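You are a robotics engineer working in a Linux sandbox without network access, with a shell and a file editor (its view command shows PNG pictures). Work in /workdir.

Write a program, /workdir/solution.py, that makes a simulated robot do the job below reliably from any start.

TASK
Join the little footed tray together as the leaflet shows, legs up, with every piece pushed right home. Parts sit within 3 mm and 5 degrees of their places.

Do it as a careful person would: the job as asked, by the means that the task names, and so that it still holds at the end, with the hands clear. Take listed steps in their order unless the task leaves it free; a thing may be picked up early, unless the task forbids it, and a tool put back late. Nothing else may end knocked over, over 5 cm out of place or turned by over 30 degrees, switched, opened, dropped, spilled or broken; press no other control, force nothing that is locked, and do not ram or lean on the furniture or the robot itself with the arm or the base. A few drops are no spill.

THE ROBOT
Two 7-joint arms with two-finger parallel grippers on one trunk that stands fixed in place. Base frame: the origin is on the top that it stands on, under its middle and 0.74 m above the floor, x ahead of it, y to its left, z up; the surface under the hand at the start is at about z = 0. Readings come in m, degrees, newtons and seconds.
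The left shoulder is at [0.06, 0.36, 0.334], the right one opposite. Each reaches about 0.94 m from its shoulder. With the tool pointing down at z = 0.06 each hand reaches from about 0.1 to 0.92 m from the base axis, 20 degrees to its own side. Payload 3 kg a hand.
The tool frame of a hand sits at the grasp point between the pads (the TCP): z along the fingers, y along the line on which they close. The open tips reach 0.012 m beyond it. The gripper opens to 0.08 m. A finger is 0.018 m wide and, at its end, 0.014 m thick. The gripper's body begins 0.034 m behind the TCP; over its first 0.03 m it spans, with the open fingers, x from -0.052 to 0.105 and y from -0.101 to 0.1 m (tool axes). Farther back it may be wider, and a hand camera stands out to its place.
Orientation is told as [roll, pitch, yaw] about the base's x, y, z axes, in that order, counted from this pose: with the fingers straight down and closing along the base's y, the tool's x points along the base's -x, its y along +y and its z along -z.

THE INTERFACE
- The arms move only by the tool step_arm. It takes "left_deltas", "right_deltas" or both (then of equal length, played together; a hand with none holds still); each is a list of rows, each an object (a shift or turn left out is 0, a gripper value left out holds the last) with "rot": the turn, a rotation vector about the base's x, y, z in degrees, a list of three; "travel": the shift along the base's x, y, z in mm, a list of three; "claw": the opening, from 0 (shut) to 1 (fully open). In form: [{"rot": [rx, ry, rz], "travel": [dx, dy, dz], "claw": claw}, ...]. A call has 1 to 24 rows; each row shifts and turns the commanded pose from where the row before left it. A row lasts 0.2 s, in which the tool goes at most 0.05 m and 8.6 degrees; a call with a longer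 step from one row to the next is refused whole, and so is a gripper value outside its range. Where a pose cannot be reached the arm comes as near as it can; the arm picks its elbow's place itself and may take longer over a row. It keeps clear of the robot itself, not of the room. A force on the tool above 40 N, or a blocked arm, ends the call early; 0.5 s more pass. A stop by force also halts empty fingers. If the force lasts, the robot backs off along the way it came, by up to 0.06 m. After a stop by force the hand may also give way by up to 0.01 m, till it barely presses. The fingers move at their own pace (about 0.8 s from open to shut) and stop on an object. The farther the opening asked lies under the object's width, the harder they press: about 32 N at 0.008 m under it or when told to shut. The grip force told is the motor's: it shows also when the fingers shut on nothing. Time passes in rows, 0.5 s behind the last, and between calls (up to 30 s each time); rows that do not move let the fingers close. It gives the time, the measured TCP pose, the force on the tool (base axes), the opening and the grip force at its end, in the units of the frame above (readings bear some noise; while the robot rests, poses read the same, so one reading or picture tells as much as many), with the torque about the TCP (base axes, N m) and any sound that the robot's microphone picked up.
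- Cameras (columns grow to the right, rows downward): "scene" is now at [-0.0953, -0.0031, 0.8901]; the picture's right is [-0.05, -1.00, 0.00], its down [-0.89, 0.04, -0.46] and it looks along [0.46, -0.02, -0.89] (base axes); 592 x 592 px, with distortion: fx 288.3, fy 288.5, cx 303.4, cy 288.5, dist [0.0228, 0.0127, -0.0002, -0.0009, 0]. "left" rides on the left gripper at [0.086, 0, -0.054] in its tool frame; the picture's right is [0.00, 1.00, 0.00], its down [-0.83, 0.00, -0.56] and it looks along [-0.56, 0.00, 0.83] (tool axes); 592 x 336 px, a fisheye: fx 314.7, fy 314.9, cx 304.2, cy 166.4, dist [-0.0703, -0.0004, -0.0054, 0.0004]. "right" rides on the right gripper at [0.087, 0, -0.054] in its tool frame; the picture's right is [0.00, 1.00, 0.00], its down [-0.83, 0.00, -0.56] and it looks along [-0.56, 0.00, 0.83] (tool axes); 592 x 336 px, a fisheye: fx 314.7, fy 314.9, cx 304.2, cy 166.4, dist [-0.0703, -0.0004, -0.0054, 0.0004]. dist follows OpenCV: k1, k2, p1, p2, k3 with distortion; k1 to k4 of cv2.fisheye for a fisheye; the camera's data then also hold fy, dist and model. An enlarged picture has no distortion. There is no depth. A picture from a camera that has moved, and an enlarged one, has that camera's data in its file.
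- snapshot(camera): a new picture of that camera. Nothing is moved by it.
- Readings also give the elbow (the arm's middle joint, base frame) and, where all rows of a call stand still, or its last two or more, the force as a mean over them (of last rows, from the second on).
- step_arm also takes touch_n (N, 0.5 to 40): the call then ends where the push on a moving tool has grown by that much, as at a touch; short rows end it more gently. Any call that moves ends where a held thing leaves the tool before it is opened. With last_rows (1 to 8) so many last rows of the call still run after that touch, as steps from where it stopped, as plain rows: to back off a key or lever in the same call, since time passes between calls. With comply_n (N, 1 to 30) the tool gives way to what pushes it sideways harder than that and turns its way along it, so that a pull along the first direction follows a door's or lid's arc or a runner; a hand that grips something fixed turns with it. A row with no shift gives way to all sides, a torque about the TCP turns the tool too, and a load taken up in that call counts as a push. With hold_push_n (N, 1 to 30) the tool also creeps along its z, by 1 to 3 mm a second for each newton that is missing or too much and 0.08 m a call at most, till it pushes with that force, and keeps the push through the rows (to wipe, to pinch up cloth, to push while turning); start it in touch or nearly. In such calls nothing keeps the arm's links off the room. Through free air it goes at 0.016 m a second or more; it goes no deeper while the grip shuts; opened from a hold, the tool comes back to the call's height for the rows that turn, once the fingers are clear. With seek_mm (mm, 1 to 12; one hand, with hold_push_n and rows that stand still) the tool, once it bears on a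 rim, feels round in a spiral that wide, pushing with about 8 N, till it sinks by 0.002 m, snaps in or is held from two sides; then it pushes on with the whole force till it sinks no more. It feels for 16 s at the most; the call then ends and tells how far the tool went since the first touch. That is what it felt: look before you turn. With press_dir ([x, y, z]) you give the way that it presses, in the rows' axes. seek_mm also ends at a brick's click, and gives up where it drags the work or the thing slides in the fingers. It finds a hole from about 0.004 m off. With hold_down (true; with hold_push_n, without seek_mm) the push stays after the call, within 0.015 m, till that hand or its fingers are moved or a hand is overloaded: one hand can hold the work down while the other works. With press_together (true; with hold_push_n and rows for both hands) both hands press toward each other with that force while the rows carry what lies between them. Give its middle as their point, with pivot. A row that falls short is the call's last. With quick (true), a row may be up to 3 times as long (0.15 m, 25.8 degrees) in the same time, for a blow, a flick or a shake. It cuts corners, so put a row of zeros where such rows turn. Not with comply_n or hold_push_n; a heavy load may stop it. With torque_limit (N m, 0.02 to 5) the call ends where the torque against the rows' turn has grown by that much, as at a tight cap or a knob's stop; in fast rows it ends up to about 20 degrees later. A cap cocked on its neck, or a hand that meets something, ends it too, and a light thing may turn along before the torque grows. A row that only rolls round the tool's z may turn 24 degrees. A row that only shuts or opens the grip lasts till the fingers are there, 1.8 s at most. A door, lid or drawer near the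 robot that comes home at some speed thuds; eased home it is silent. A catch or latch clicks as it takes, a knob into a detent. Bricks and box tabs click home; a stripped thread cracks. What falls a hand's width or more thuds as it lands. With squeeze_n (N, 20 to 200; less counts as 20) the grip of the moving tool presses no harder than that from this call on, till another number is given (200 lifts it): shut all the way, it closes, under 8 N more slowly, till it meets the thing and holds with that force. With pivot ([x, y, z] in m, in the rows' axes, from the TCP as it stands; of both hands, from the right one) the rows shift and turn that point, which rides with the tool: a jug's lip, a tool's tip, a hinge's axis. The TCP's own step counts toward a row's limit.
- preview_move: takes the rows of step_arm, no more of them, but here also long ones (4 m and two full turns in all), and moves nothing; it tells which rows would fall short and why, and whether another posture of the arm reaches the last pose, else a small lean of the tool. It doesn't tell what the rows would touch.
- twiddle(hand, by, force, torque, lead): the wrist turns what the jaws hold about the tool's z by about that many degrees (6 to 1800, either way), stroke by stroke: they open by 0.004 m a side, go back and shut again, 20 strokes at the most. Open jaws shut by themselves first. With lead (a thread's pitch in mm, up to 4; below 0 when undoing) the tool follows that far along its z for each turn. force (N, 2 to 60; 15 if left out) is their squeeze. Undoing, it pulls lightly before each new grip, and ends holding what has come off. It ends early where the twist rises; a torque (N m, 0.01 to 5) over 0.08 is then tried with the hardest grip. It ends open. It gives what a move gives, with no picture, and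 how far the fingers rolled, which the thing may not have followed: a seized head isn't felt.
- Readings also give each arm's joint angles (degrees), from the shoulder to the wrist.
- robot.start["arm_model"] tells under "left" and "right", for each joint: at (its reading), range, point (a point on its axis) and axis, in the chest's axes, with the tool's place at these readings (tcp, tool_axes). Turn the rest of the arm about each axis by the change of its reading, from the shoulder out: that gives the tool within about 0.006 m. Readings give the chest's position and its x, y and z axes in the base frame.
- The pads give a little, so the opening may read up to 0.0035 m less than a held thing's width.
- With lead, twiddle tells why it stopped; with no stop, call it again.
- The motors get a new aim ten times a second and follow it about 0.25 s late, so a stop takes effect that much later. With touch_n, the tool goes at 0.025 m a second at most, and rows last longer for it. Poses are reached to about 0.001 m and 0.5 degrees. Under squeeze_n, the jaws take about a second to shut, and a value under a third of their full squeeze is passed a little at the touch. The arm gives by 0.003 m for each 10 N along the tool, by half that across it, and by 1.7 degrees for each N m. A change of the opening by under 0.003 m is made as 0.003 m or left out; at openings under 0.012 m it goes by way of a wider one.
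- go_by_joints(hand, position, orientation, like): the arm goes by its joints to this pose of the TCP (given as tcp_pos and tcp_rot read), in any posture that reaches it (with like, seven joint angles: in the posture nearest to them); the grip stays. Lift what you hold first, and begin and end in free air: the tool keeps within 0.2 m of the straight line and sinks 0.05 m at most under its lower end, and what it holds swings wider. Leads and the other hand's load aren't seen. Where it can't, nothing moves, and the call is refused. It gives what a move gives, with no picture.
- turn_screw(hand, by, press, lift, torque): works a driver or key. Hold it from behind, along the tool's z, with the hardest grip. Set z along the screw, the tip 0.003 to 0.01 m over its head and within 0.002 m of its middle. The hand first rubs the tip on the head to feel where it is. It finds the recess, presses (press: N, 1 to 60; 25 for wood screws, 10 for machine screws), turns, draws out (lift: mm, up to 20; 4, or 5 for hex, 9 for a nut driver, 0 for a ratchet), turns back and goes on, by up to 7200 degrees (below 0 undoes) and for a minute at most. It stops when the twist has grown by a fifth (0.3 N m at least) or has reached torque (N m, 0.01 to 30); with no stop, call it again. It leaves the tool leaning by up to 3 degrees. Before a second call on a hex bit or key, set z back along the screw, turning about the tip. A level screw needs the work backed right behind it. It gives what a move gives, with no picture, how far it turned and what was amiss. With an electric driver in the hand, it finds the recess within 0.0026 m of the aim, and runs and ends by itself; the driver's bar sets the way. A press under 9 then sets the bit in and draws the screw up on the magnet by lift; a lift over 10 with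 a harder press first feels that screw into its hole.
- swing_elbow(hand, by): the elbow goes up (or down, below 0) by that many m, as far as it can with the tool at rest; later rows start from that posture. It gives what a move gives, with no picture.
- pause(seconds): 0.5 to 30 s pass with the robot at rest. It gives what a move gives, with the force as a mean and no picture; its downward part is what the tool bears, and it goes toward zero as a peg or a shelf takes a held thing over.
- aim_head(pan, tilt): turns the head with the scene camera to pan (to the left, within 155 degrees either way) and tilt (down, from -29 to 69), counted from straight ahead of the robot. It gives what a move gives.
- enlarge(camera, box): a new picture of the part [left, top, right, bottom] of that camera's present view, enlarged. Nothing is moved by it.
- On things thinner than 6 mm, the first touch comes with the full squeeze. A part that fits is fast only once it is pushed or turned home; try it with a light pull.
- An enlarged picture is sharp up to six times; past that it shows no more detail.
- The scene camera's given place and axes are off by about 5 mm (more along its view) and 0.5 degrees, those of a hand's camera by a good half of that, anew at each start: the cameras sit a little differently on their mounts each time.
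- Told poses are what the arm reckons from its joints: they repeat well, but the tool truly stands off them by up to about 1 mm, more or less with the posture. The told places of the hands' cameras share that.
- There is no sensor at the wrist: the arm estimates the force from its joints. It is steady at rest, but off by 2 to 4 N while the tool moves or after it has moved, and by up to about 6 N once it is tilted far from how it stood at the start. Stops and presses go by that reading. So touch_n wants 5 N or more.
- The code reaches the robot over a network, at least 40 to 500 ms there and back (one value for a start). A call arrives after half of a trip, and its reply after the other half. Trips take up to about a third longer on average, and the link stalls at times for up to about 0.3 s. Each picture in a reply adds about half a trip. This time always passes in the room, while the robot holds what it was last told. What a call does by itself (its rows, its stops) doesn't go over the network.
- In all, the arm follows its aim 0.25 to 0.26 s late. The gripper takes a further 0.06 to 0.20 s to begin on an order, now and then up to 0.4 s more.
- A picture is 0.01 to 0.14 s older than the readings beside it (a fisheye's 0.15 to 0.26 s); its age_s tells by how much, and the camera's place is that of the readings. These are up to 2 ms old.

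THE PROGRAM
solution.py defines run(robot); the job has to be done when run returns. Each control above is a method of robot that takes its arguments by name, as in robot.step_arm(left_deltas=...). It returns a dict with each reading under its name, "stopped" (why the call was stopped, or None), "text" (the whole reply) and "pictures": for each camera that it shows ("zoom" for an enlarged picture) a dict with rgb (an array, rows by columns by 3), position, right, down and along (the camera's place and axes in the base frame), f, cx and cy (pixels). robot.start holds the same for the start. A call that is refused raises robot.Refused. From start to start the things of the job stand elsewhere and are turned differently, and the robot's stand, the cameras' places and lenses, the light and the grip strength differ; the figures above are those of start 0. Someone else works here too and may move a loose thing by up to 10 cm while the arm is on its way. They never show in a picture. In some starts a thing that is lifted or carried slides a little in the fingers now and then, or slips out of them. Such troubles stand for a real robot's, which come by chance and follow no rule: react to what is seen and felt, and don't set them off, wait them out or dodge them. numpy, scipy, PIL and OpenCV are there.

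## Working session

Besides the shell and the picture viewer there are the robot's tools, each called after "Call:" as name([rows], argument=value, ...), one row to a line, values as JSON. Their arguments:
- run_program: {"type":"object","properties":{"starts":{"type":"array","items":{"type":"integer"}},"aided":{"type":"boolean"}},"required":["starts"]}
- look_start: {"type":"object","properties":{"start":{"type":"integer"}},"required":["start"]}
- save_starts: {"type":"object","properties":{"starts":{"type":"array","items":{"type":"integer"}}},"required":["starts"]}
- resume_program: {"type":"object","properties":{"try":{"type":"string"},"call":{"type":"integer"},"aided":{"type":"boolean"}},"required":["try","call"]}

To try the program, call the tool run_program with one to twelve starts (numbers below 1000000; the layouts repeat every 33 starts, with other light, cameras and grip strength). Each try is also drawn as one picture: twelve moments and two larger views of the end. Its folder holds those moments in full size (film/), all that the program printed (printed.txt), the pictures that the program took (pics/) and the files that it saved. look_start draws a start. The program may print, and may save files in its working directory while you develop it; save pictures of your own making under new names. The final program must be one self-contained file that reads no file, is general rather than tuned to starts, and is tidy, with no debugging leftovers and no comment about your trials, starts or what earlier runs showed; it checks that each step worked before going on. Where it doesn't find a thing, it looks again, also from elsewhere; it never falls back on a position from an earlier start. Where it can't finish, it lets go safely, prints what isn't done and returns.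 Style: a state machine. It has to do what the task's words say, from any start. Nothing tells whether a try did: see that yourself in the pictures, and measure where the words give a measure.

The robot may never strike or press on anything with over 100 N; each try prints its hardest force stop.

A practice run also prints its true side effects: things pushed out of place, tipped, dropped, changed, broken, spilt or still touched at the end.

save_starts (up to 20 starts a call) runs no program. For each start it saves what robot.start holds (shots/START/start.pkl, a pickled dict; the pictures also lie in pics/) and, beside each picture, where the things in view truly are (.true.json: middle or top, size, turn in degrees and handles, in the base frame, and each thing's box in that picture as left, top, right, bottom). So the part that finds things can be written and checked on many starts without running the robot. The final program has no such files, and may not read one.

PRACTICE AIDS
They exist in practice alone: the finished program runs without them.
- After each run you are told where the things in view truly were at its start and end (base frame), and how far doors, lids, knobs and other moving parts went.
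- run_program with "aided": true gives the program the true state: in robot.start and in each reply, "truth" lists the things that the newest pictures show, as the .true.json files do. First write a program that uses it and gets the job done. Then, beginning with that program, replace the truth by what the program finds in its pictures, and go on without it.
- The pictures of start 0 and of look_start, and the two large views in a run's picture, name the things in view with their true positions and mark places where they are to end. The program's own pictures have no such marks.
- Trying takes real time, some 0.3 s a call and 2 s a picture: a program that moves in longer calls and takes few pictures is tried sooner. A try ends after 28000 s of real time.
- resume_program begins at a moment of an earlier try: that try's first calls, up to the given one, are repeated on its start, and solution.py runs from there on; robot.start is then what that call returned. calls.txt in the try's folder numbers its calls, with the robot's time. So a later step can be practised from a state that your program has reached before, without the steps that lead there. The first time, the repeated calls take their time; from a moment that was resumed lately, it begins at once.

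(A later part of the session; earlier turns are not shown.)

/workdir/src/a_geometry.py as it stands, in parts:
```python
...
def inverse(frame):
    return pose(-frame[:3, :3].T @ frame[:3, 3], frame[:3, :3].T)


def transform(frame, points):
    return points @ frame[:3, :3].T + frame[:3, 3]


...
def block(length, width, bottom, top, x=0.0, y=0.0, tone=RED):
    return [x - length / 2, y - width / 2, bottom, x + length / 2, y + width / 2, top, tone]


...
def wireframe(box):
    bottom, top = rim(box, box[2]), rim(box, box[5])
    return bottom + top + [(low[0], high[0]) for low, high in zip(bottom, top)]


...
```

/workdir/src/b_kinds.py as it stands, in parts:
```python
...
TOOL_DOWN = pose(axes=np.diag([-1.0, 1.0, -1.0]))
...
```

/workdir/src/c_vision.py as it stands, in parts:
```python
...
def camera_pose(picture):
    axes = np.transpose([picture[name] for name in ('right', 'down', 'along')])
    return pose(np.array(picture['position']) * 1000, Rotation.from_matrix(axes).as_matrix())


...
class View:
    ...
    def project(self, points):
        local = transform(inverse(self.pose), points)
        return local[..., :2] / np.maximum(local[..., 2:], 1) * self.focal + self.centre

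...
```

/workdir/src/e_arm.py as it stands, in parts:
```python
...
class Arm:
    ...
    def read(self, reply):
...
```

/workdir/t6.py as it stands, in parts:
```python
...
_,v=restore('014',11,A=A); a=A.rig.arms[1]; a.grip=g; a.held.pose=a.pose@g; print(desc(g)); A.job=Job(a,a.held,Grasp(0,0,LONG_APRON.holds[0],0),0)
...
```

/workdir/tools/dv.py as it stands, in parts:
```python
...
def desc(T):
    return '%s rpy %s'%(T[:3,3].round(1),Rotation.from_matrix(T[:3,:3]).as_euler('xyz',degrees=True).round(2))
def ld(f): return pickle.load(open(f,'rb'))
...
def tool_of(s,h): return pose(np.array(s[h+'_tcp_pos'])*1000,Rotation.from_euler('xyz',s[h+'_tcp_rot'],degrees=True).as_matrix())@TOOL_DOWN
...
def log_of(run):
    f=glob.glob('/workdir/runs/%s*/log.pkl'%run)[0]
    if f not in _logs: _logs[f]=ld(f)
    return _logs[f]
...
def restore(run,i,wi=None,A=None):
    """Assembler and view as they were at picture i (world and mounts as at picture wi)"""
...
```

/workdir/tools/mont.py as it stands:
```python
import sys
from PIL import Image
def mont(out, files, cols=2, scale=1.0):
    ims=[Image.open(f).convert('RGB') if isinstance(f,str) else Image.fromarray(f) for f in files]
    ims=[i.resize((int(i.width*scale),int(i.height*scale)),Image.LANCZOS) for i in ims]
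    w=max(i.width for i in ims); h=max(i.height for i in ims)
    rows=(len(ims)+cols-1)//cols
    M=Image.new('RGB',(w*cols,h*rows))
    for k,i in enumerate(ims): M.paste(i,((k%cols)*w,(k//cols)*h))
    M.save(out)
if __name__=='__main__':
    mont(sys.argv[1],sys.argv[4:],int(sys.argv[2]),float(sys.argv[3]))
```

View /workdir/view/a.png

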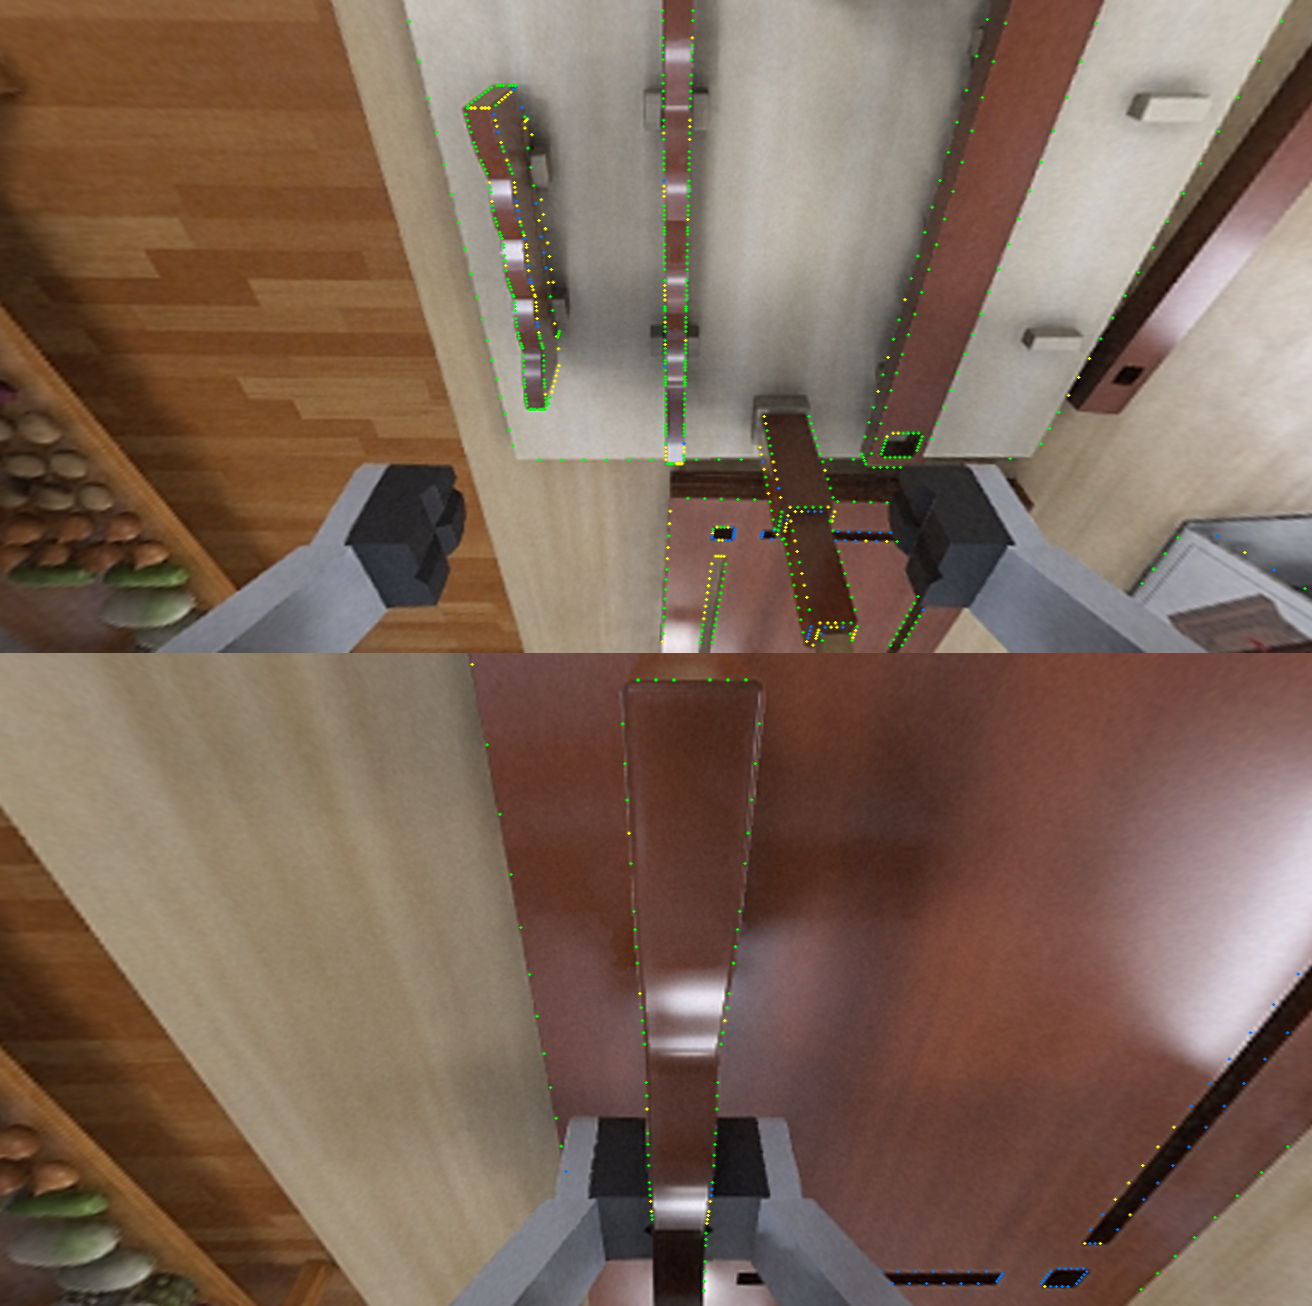

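```bash
cd /workdir && cat >> t6.py <<'EOF'
def fing(v,a):
    im=cv2.resize(np.clip(v.image[...,:3],0,255).astype(np.uint8),None,fx=4,fy=4,interpolation=cv2.INTER_CUBIC)
    for b_ in [block(18,14,-12,12,0,s*(a.gap+14)/2) for s in (-1,1)]:
        for p,q in wireframe(b_):
            u=(v.project(transform(a.pose,np.array([p,q],float)))+.5)*4-.5
            cv2.line(im,tuple((u[0]*16).astype(int)),tuple((u[1]*16).astype(int)),(0,255,0),1,cv2.LINE_AA,4)
    return im
i2=fing(v,a)[1000:1536,900:2300]
_,v8=restore('014',8,A=A); i1=fing(v8,a)[1000:1536,600:2600]
_,v7=restore('014',4,A=A); i3=fing(v7,a)[1500:2368:2,::2]
mont('view/a.png',[i1,i2,i3],1,0.85)
EOF
python t6.py >/dev/null
```

```text
(no output)
```

View /workdir/view/a.png

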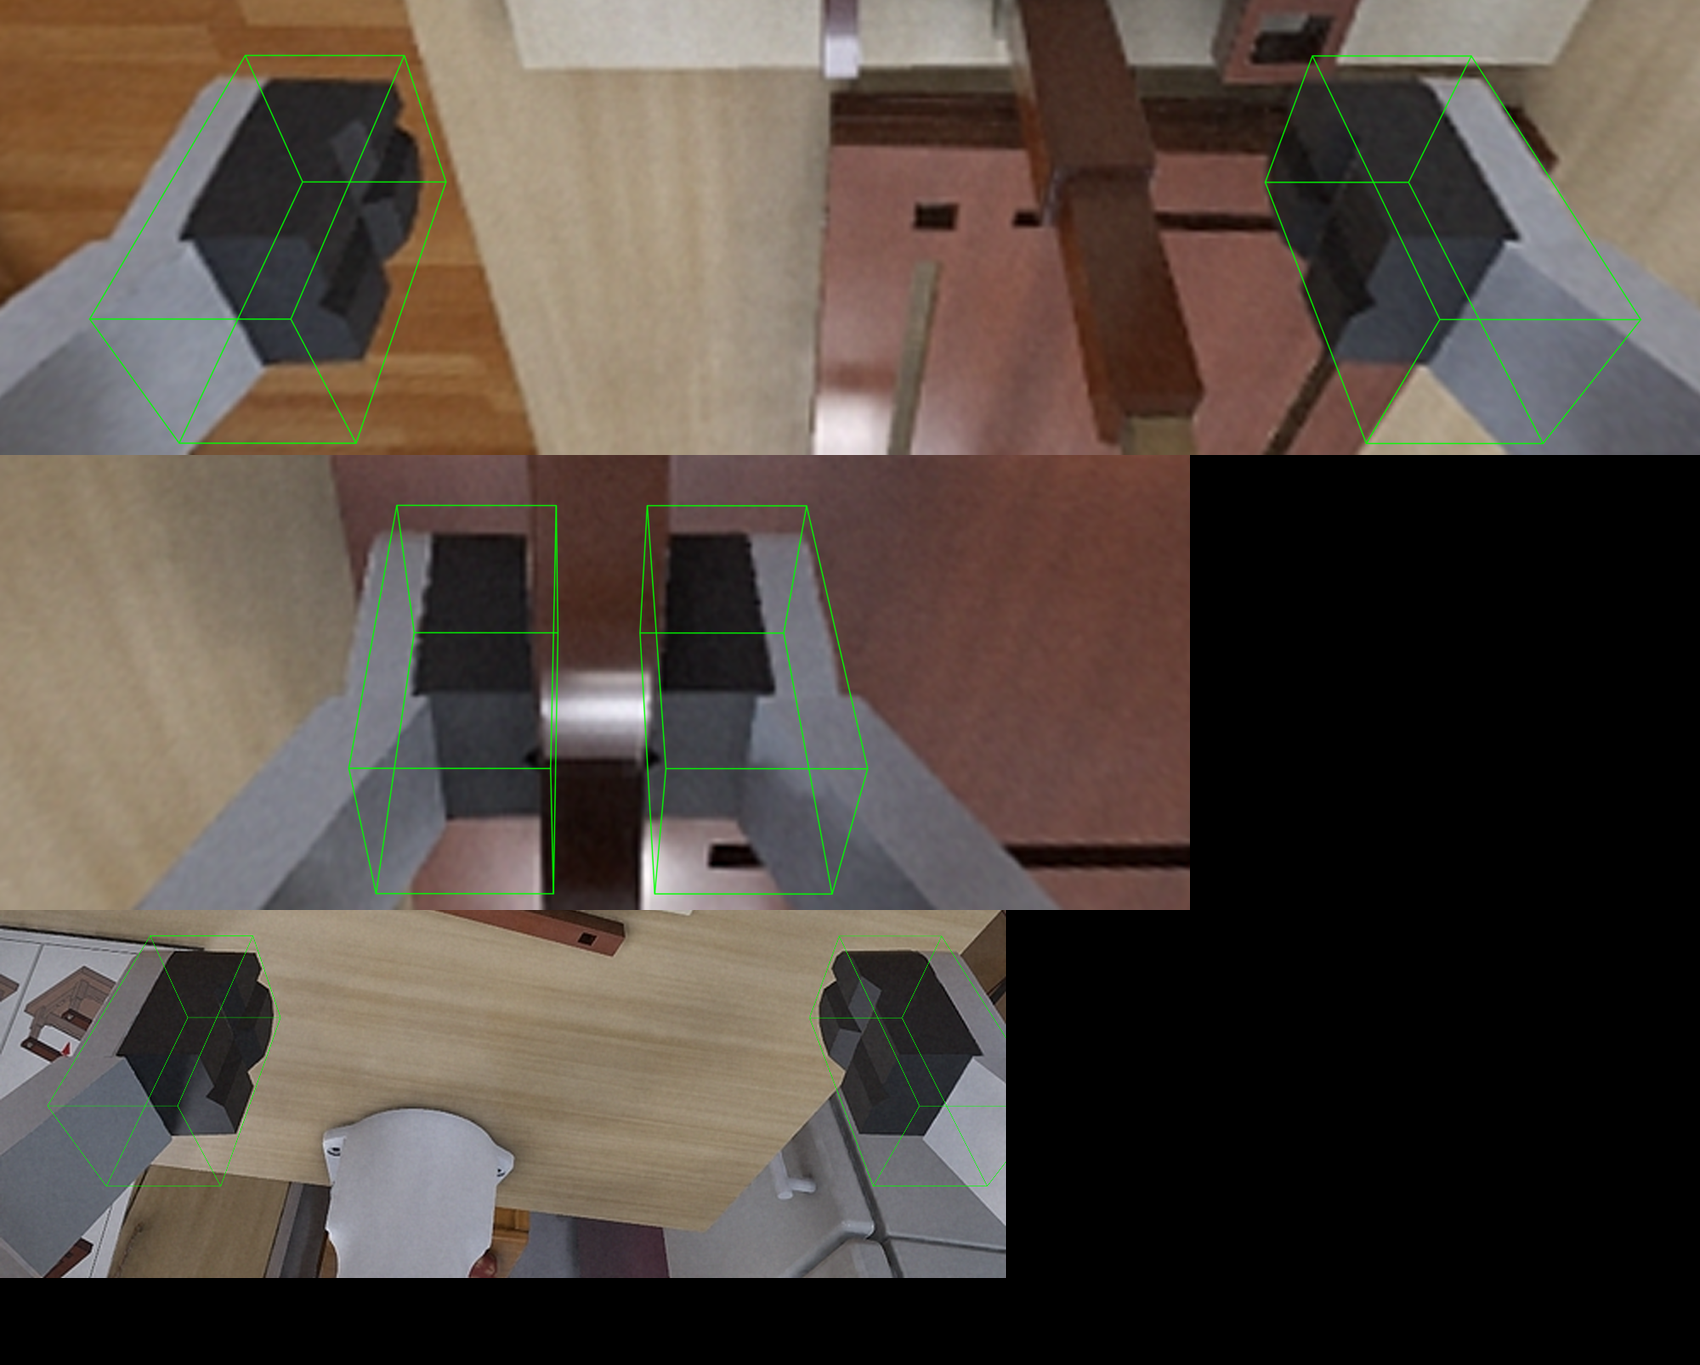

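```bash
cd /workdir && cat > t7.py <<'EOF'
exec(open('/workdir/tools/dv.py').read())
L=log_of('014')
for i in (4,8): print({k:v for k,v in L['pics'][i]['picture'].items() if k!='rgb'},L['pics'][i]['box'], L['pics'][i]['arms'][1][1], desc(inverse(L['pics'][i]['arms'][1][0])@camera_pose(L['pics'][i]['picture'])))
A,z=restore('014',4); A,s=restore('014',8)
k=z.focal/s.focal
M=np.array([[k,0,z.centre[0]-k*s.centre[0]],[0,k,z.centre[1]-k*s.centre[1]]])
w=cv2.warpAffine(s.image[...,:3],M,(592,592),flags=cv2.INTER_CUBIC)
a=z.image[...,:3]
for box in ((0,400,160,592),(440,400,592,592)):
    x0,y0,x1,y1=box
    f=lambda im:cv2.GaussianBlur((im.max(2)-im.min(2)<18)*np.log(im.mean(2)+5).astype(np.float32),(0,0),1)[y0:y1,x0:x1]
    print(cv2.phaseCorrelate(f(a).astype(np.float64),f(w).astype(np.float64)))
mont('view/a.png',[np.clip(x,0,255).astype(np.uint8)[380:] for x in (a,w,(a+w)/2)],1,2)
EOF
python t7.py
```

```text
{'position': array([ 0.77, -0.29,  0.35]), 'right': array([ 0.26, -0.97,  0.  ]), 'down': array([-0.8 , -0.21,  0.56]), 'along': array([-0.54, -0.14, -0.83]), 'f': 406.6, 'cx': 315.5, 'cy': 291.9, 'age_s': 0.218} [128.0, 0, 464.0, 336] 80.0 [ 87.8   0.3 -53.1] rpy [-34.15   0.01  90.01]
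{'position': array([ 0.64, -0.45,  0.21]), 'right': array([-1.  , -0.02,  0.  ]), 'down': array([-0.01,  0.82,  0.57]), 'along': array([-0.01,  0.57, -0.82]), 'f': 314.7, 'cx': 304.2, 'cy': 166.4, 'fy': 314.9, 'dist': array([-0.07, -0.  , -0.01,  0.  ]), 'model': 'fisheye', 'age_s': 0.195} None 80.0 [ 87.8  -0.7 -53. ] rpy [-34.26  -0.03  90.06]
((nan, nan), nan)
((nan, nan), nan)/workdir/t7.py:11: RuntimeWarning: invalid value encountered in log
  f=lambda im:cv2.GaussianBlur((im.max(2)-im.min(2)<18)*np.log(im.mean(2)+5).astype(np.float32),(0,0),1)[y0:y1,x0:x1]
```

View /workdir/view/a.png

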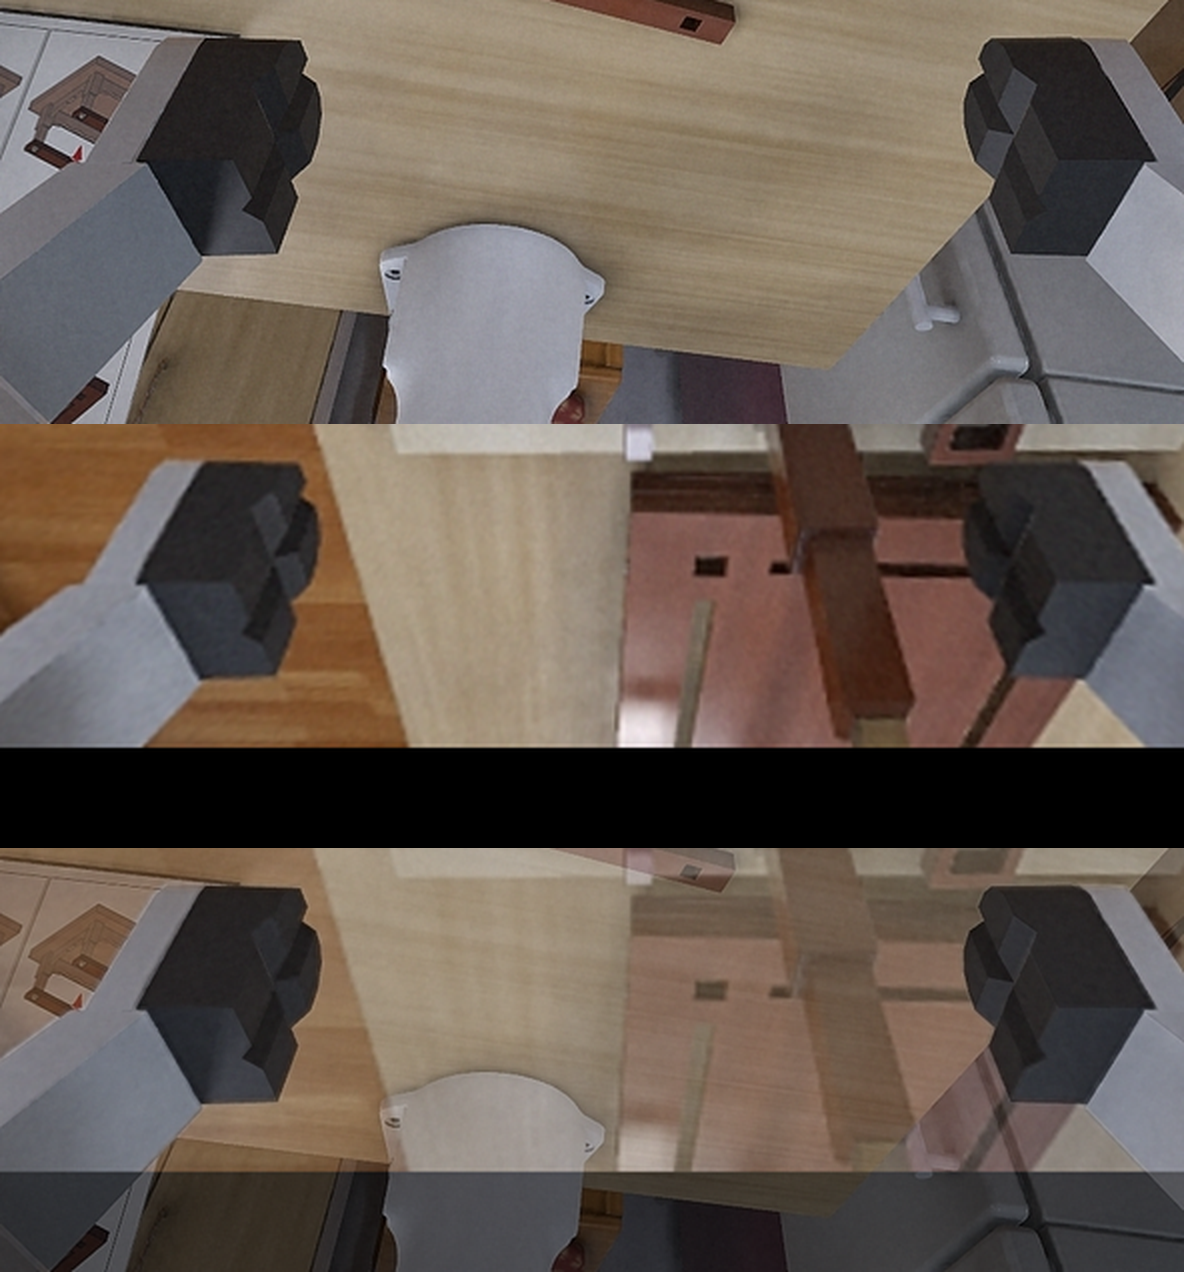

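```bash
cd /workdir && cat > t7.py <<'EOF'
exec(open('/workdir/tools/dv.py').read())
L=log_of('014')
for i,e in enumerate(L['pics'][:40]):
    if e['camera']=='scene': continue
    T=e['arms'][e['camera']=='right'][0]
    print(i,e['camera'][0],e['box'] is None,desc(inverse(T)@camera_pose(e['picture'])),'   tool',desc(T@TOOL_DOWN))
s=ld('shots/0/start.pkl')
for h in ('left','right'): print(h,desc(inverse(tool_of(s,h))@camera_pose(s['pictures'][h])))
print({k:v for k,v in ld('runs/007_start0/g0.pkl').items() if k not in('pictures','state')})
EOF
python t7.py; sed -n 1,40p runs/014_start0/calls.txt | cut -c1-150
```

```text
2 r False [ 86.4   0.8 -53.2] rpy [-34.18  -0.01  90.02]    tool [ 498.6 -206.6  299.8] rpy [  0.3   0.  -75. ]
3 r False [ 86.5  -0.4 -53.3] rpy [-34.19   0.01  90.1 ]    tool [ 462.9 -482.9  300.1] rpy [-0.1  0.  60.2]
4 r False [ 87.8   0.3 -53.1] rpy [-34.15   0.01  90.01]    tool [ 683.4 -312.9  300. ] rpy [  -0.     0.1 -165. ]
5 l False [ 85.9  -0.2 -54.7] rpy [-34.26   0.01  90.01]    tool [441.2 125.  298.8] rpy [ 0.   0.2 59.9]
6 l False [ 86.1   0.4 -54.9] rpy [-34.17  -0.02  89.96]    tool [477.2 401.1 299.2] rpy [ -0.    0.2 -75.1]
7 l False [ 86.5  -0.2 -54.5] rpy [-34.21  -0.05  90.01]    tool [661.4 216.7 299.3] rpy [  0.   -0.2 165.1]
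8 r True [ 87.8  -0.7 -53. ] rpy [-34.26  -0.03  90.06]    tool [ 634.7 -365.2  155.3] rpy [ 0.2 -0.2 91. ]
9 r True [ 87.1  -0.6 -53.3] rpy [-34.18  -0.06  90.03]    tool [603.5 -78.1  61.1] rpy [-0.1 -0.3 88.7]
10 r True [ 87.3  -0.6 -53.2] rpy [-34.21  -0.04  90.  ]    tool [602.7 -78.4  63.8] rpy [-0.1 -0.3 88.7]
11 r True [ 87.2  -0.6 -53.2] rpy [-34.21  -0.05  90.  ]    tool [602.7 -78.5  63.9] rpy [-0.1 -0.3 88.7]
12 r True [ 87.2  -0.7 -53.2] rpy [-34.21  -0.05  90.  ]    tool [602.7 -78.5  63.9] rpy [-0.1 -0.3 88.7]
13 r True [ 87.3  -0.6 -53.1] rpy [-34.2   -0.06  90.  ]    tool [602.7 -78.3  63.7] rpy [-0.1 -0.8 88.7]
14 r True [ 87.4  -0.6 -53.1] rpy [-34.2   -0.06  90.  ]    tool [602.7 -78.3  63.7] rpy [-0.1 -0.8 88.7]
15 r True [ 87.4  -0.6 -53.1] rpy [-34.2   -0.06  90.  ]    tool [602.7 -78.3  63.7] rpy [-0.1 -0.8 88.7]
16 r True [ 87.4  -0.6 -53.1] rpy [-34.2   -0.06  90.  ]    tool [602.7 -78.3  63.7] rpy [-0.1 -0.8 88.7]
17 r True [ 87.2  -0.8 -53.3] rpy [-34.19   0.    89.99]    tool [602.1 -77.7  63.2] rpy [-0.2 -1.3 88.7]
18 r False [ 87.3  -0.4 -52.9] rpy [-34.2   -0.03  90.01]    tool [ 750.2 -206.1  313.6] rpy [ -0.1  -0.1 120. ]
19 r False [ 86.4  -0.5 -53.2] rpy [-34.28  -0.03  90.03]    tool [ 544.3 -150.3  313.8] rpy [ 0.1 -0.2 30. ]
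20 r False [ 86.4   0.3 -53.2] rpy [-34.18   0.04  89.97]    tool [599.9  55.5 313.7] rpy [ -0.1  -0.1 -60.1]
21 l True [ 86.7   0.2 -54.8] rpy [-34.19   0.06  90.01]    tool [615.8 261.4 155.6] rpy [ -0.1   0.  -96.3]
22 l True [ 86.2   0.6 -54.8] rpy [-34.25   0.04  90.05]    tool [464.4 -46.6  61.9] rpy [  0.1   0.  -91.2]
23 l True [ 86.3   0.3 -54.4] rpy [-34.27   0.05  90.05]    tool [463.7 -46.1  64.6] rpy [  0.1  -0.5 -91.2]
24 l True [ 86.2   0.3 -54.5] rpy [-34.17   0.05  90.05]    tool [463.7 -46.1  64.6] rpy [  0.1  -0.6 -91.2]
25 l True [ 86.2   0.3 -54.5] rpy [-34.17   0.05  90.05]    tool [463.7 -46.1  64.6] rpy [  0.1  -0.6 -91.2]
26 l True [ 86.2   0.3 -54.5] rpy [-34.16   0.05  90.05]    tool [463.7 -46.1  64.6] rpy [  0.1  -0.6 -91.2]
27 l True [ 86.2   0.3 -54.5] rpy [-34.16   0.05  90.05]    tool [463.7 -46.1  64.6] rpy [  0.1  -0.6 -91.2]
28 l True [ 86.1   0.6 -54.5] rpy [-34.25   0.03  90.04]    tool [464.  -46.1  65.3] rpy [  0.1  -1.  -91.2]
29 l True [ 86.1   0.6 -54.4] rpy [-34.24   0.03  90.04]    tool [463.1 -44.9  65.2] rpy [  0.1  -1.  -91.2]
30 l True [ 86.4   0.1 -54.6] rpy [-34.23   0.06  90.04]    tool [460.7 -42.2  63.8] rpy [ -0.4  -0.5 -91.2]
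31 r False [ 86.    0.2 -53.3] rpy [-34.2    0.01  90.03]    tool [269.7  24.9 314.2] rpy [ -0.1  -0.1 -30.3]
32 r False [ 87.1  -0.6 -53.1] rpy [-34.23  -0.07  90.01]    tool [ 400.2 -200.6  314.2] rpy [ 0.2 -0.2 89.5]
33 r False [ 87.1   0.9 -53.4] rpy [-34.14   0.02  90.05]    tool [506.9  56.2 314.3] rpy [   0.    -0.2 -134.9]
34 r True [ 87.3  -0.5 -53.3] rpy [-34.25  -0.06  89.99]    tool [675.1 -88.5 156.1] rpy [-0.2 -0.2 88.9]
35 r False [ 87.4  -0.3 -53.1] rpy [-34.17  -0.04  90.06]    tool [ 750.8 -206.6  313.5] rpy [  0.   -0.1 120. ]
36 r False [ 86.5  -0.7 -53.4] rpy [-34.24   0.04  89.97]    tool [ 545.5 -150.5  313.8] rpy [-0.1 -0.2 29.8]
37 r False [ 86.5   0.4 -53.4] rpy [-34.25   0.03  90.  ]    tool [600.7  55.  313.4] rpy [  0.    0.2 -60.1]
38 l True [ 86.3   0.3 -54.5] rpy [-34.25  -0.01  89.96]    tool [401.5 -36.5 155.4] rpy [ -0.2  -0.2 -90.8]
39 r False [ 86.2   0.1 -53.3] rpy [-34.22   0.02  90.05]    tool [269.5  25.6 314.6] rpy [  0.1  -0.1 -30.5]
left [ 85.8  -0.2 -54.4] rpy [-34.24  -0.01  90.03]
right [ 86.5  -0.3 -53.1] rpy [-34.27   0.01  90.07]
{'stopped': None, 'text': 'taken', 'taken': ''}
1 5.5 s step_arm
2 6.6 s step_arm
3 10.6 s step_arm
4 10.9 s snapshot
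5 12.2 s enlarge
6 16.6 s preview_move
7 20.9 s step_arm
8 21.1 s enlarge
9 21.5 s preview_move
10 26.3 s step_arm
11 26.5 s enlarge
12 26.9 s preview_move
13 31.7 s step_arm
14 31.9 s enlarge
15 37.6 s step_arm
16 40.7 s step_arm
17 40.9 s preview_move
18 45.5 s step_arm
19 45.8 s enlarge
20 46.2 s preview_move
21 50.9 s step_arm
22 51.2 s enlarge
23 51.6 s preview_move
24 55.9 s step_arm
25 56.2 s enlarge
26 71.0 s step_arm
27 74.0 s step_arm
28 74.2 s preview_move
29 79.4 s step_arm
30 79.7 s snapshot
31 81.8 s step_arm
32 87.6 s step_arm
33 89.2 s step_arm
34 90.8 s step_arm
35 91.0 s preview_move
36 96.0 s step_arm
37 96.2 s snapshot
38 96.7 s preview_move
39 98.5 s step_arm
40 98.7 s snapshot
```

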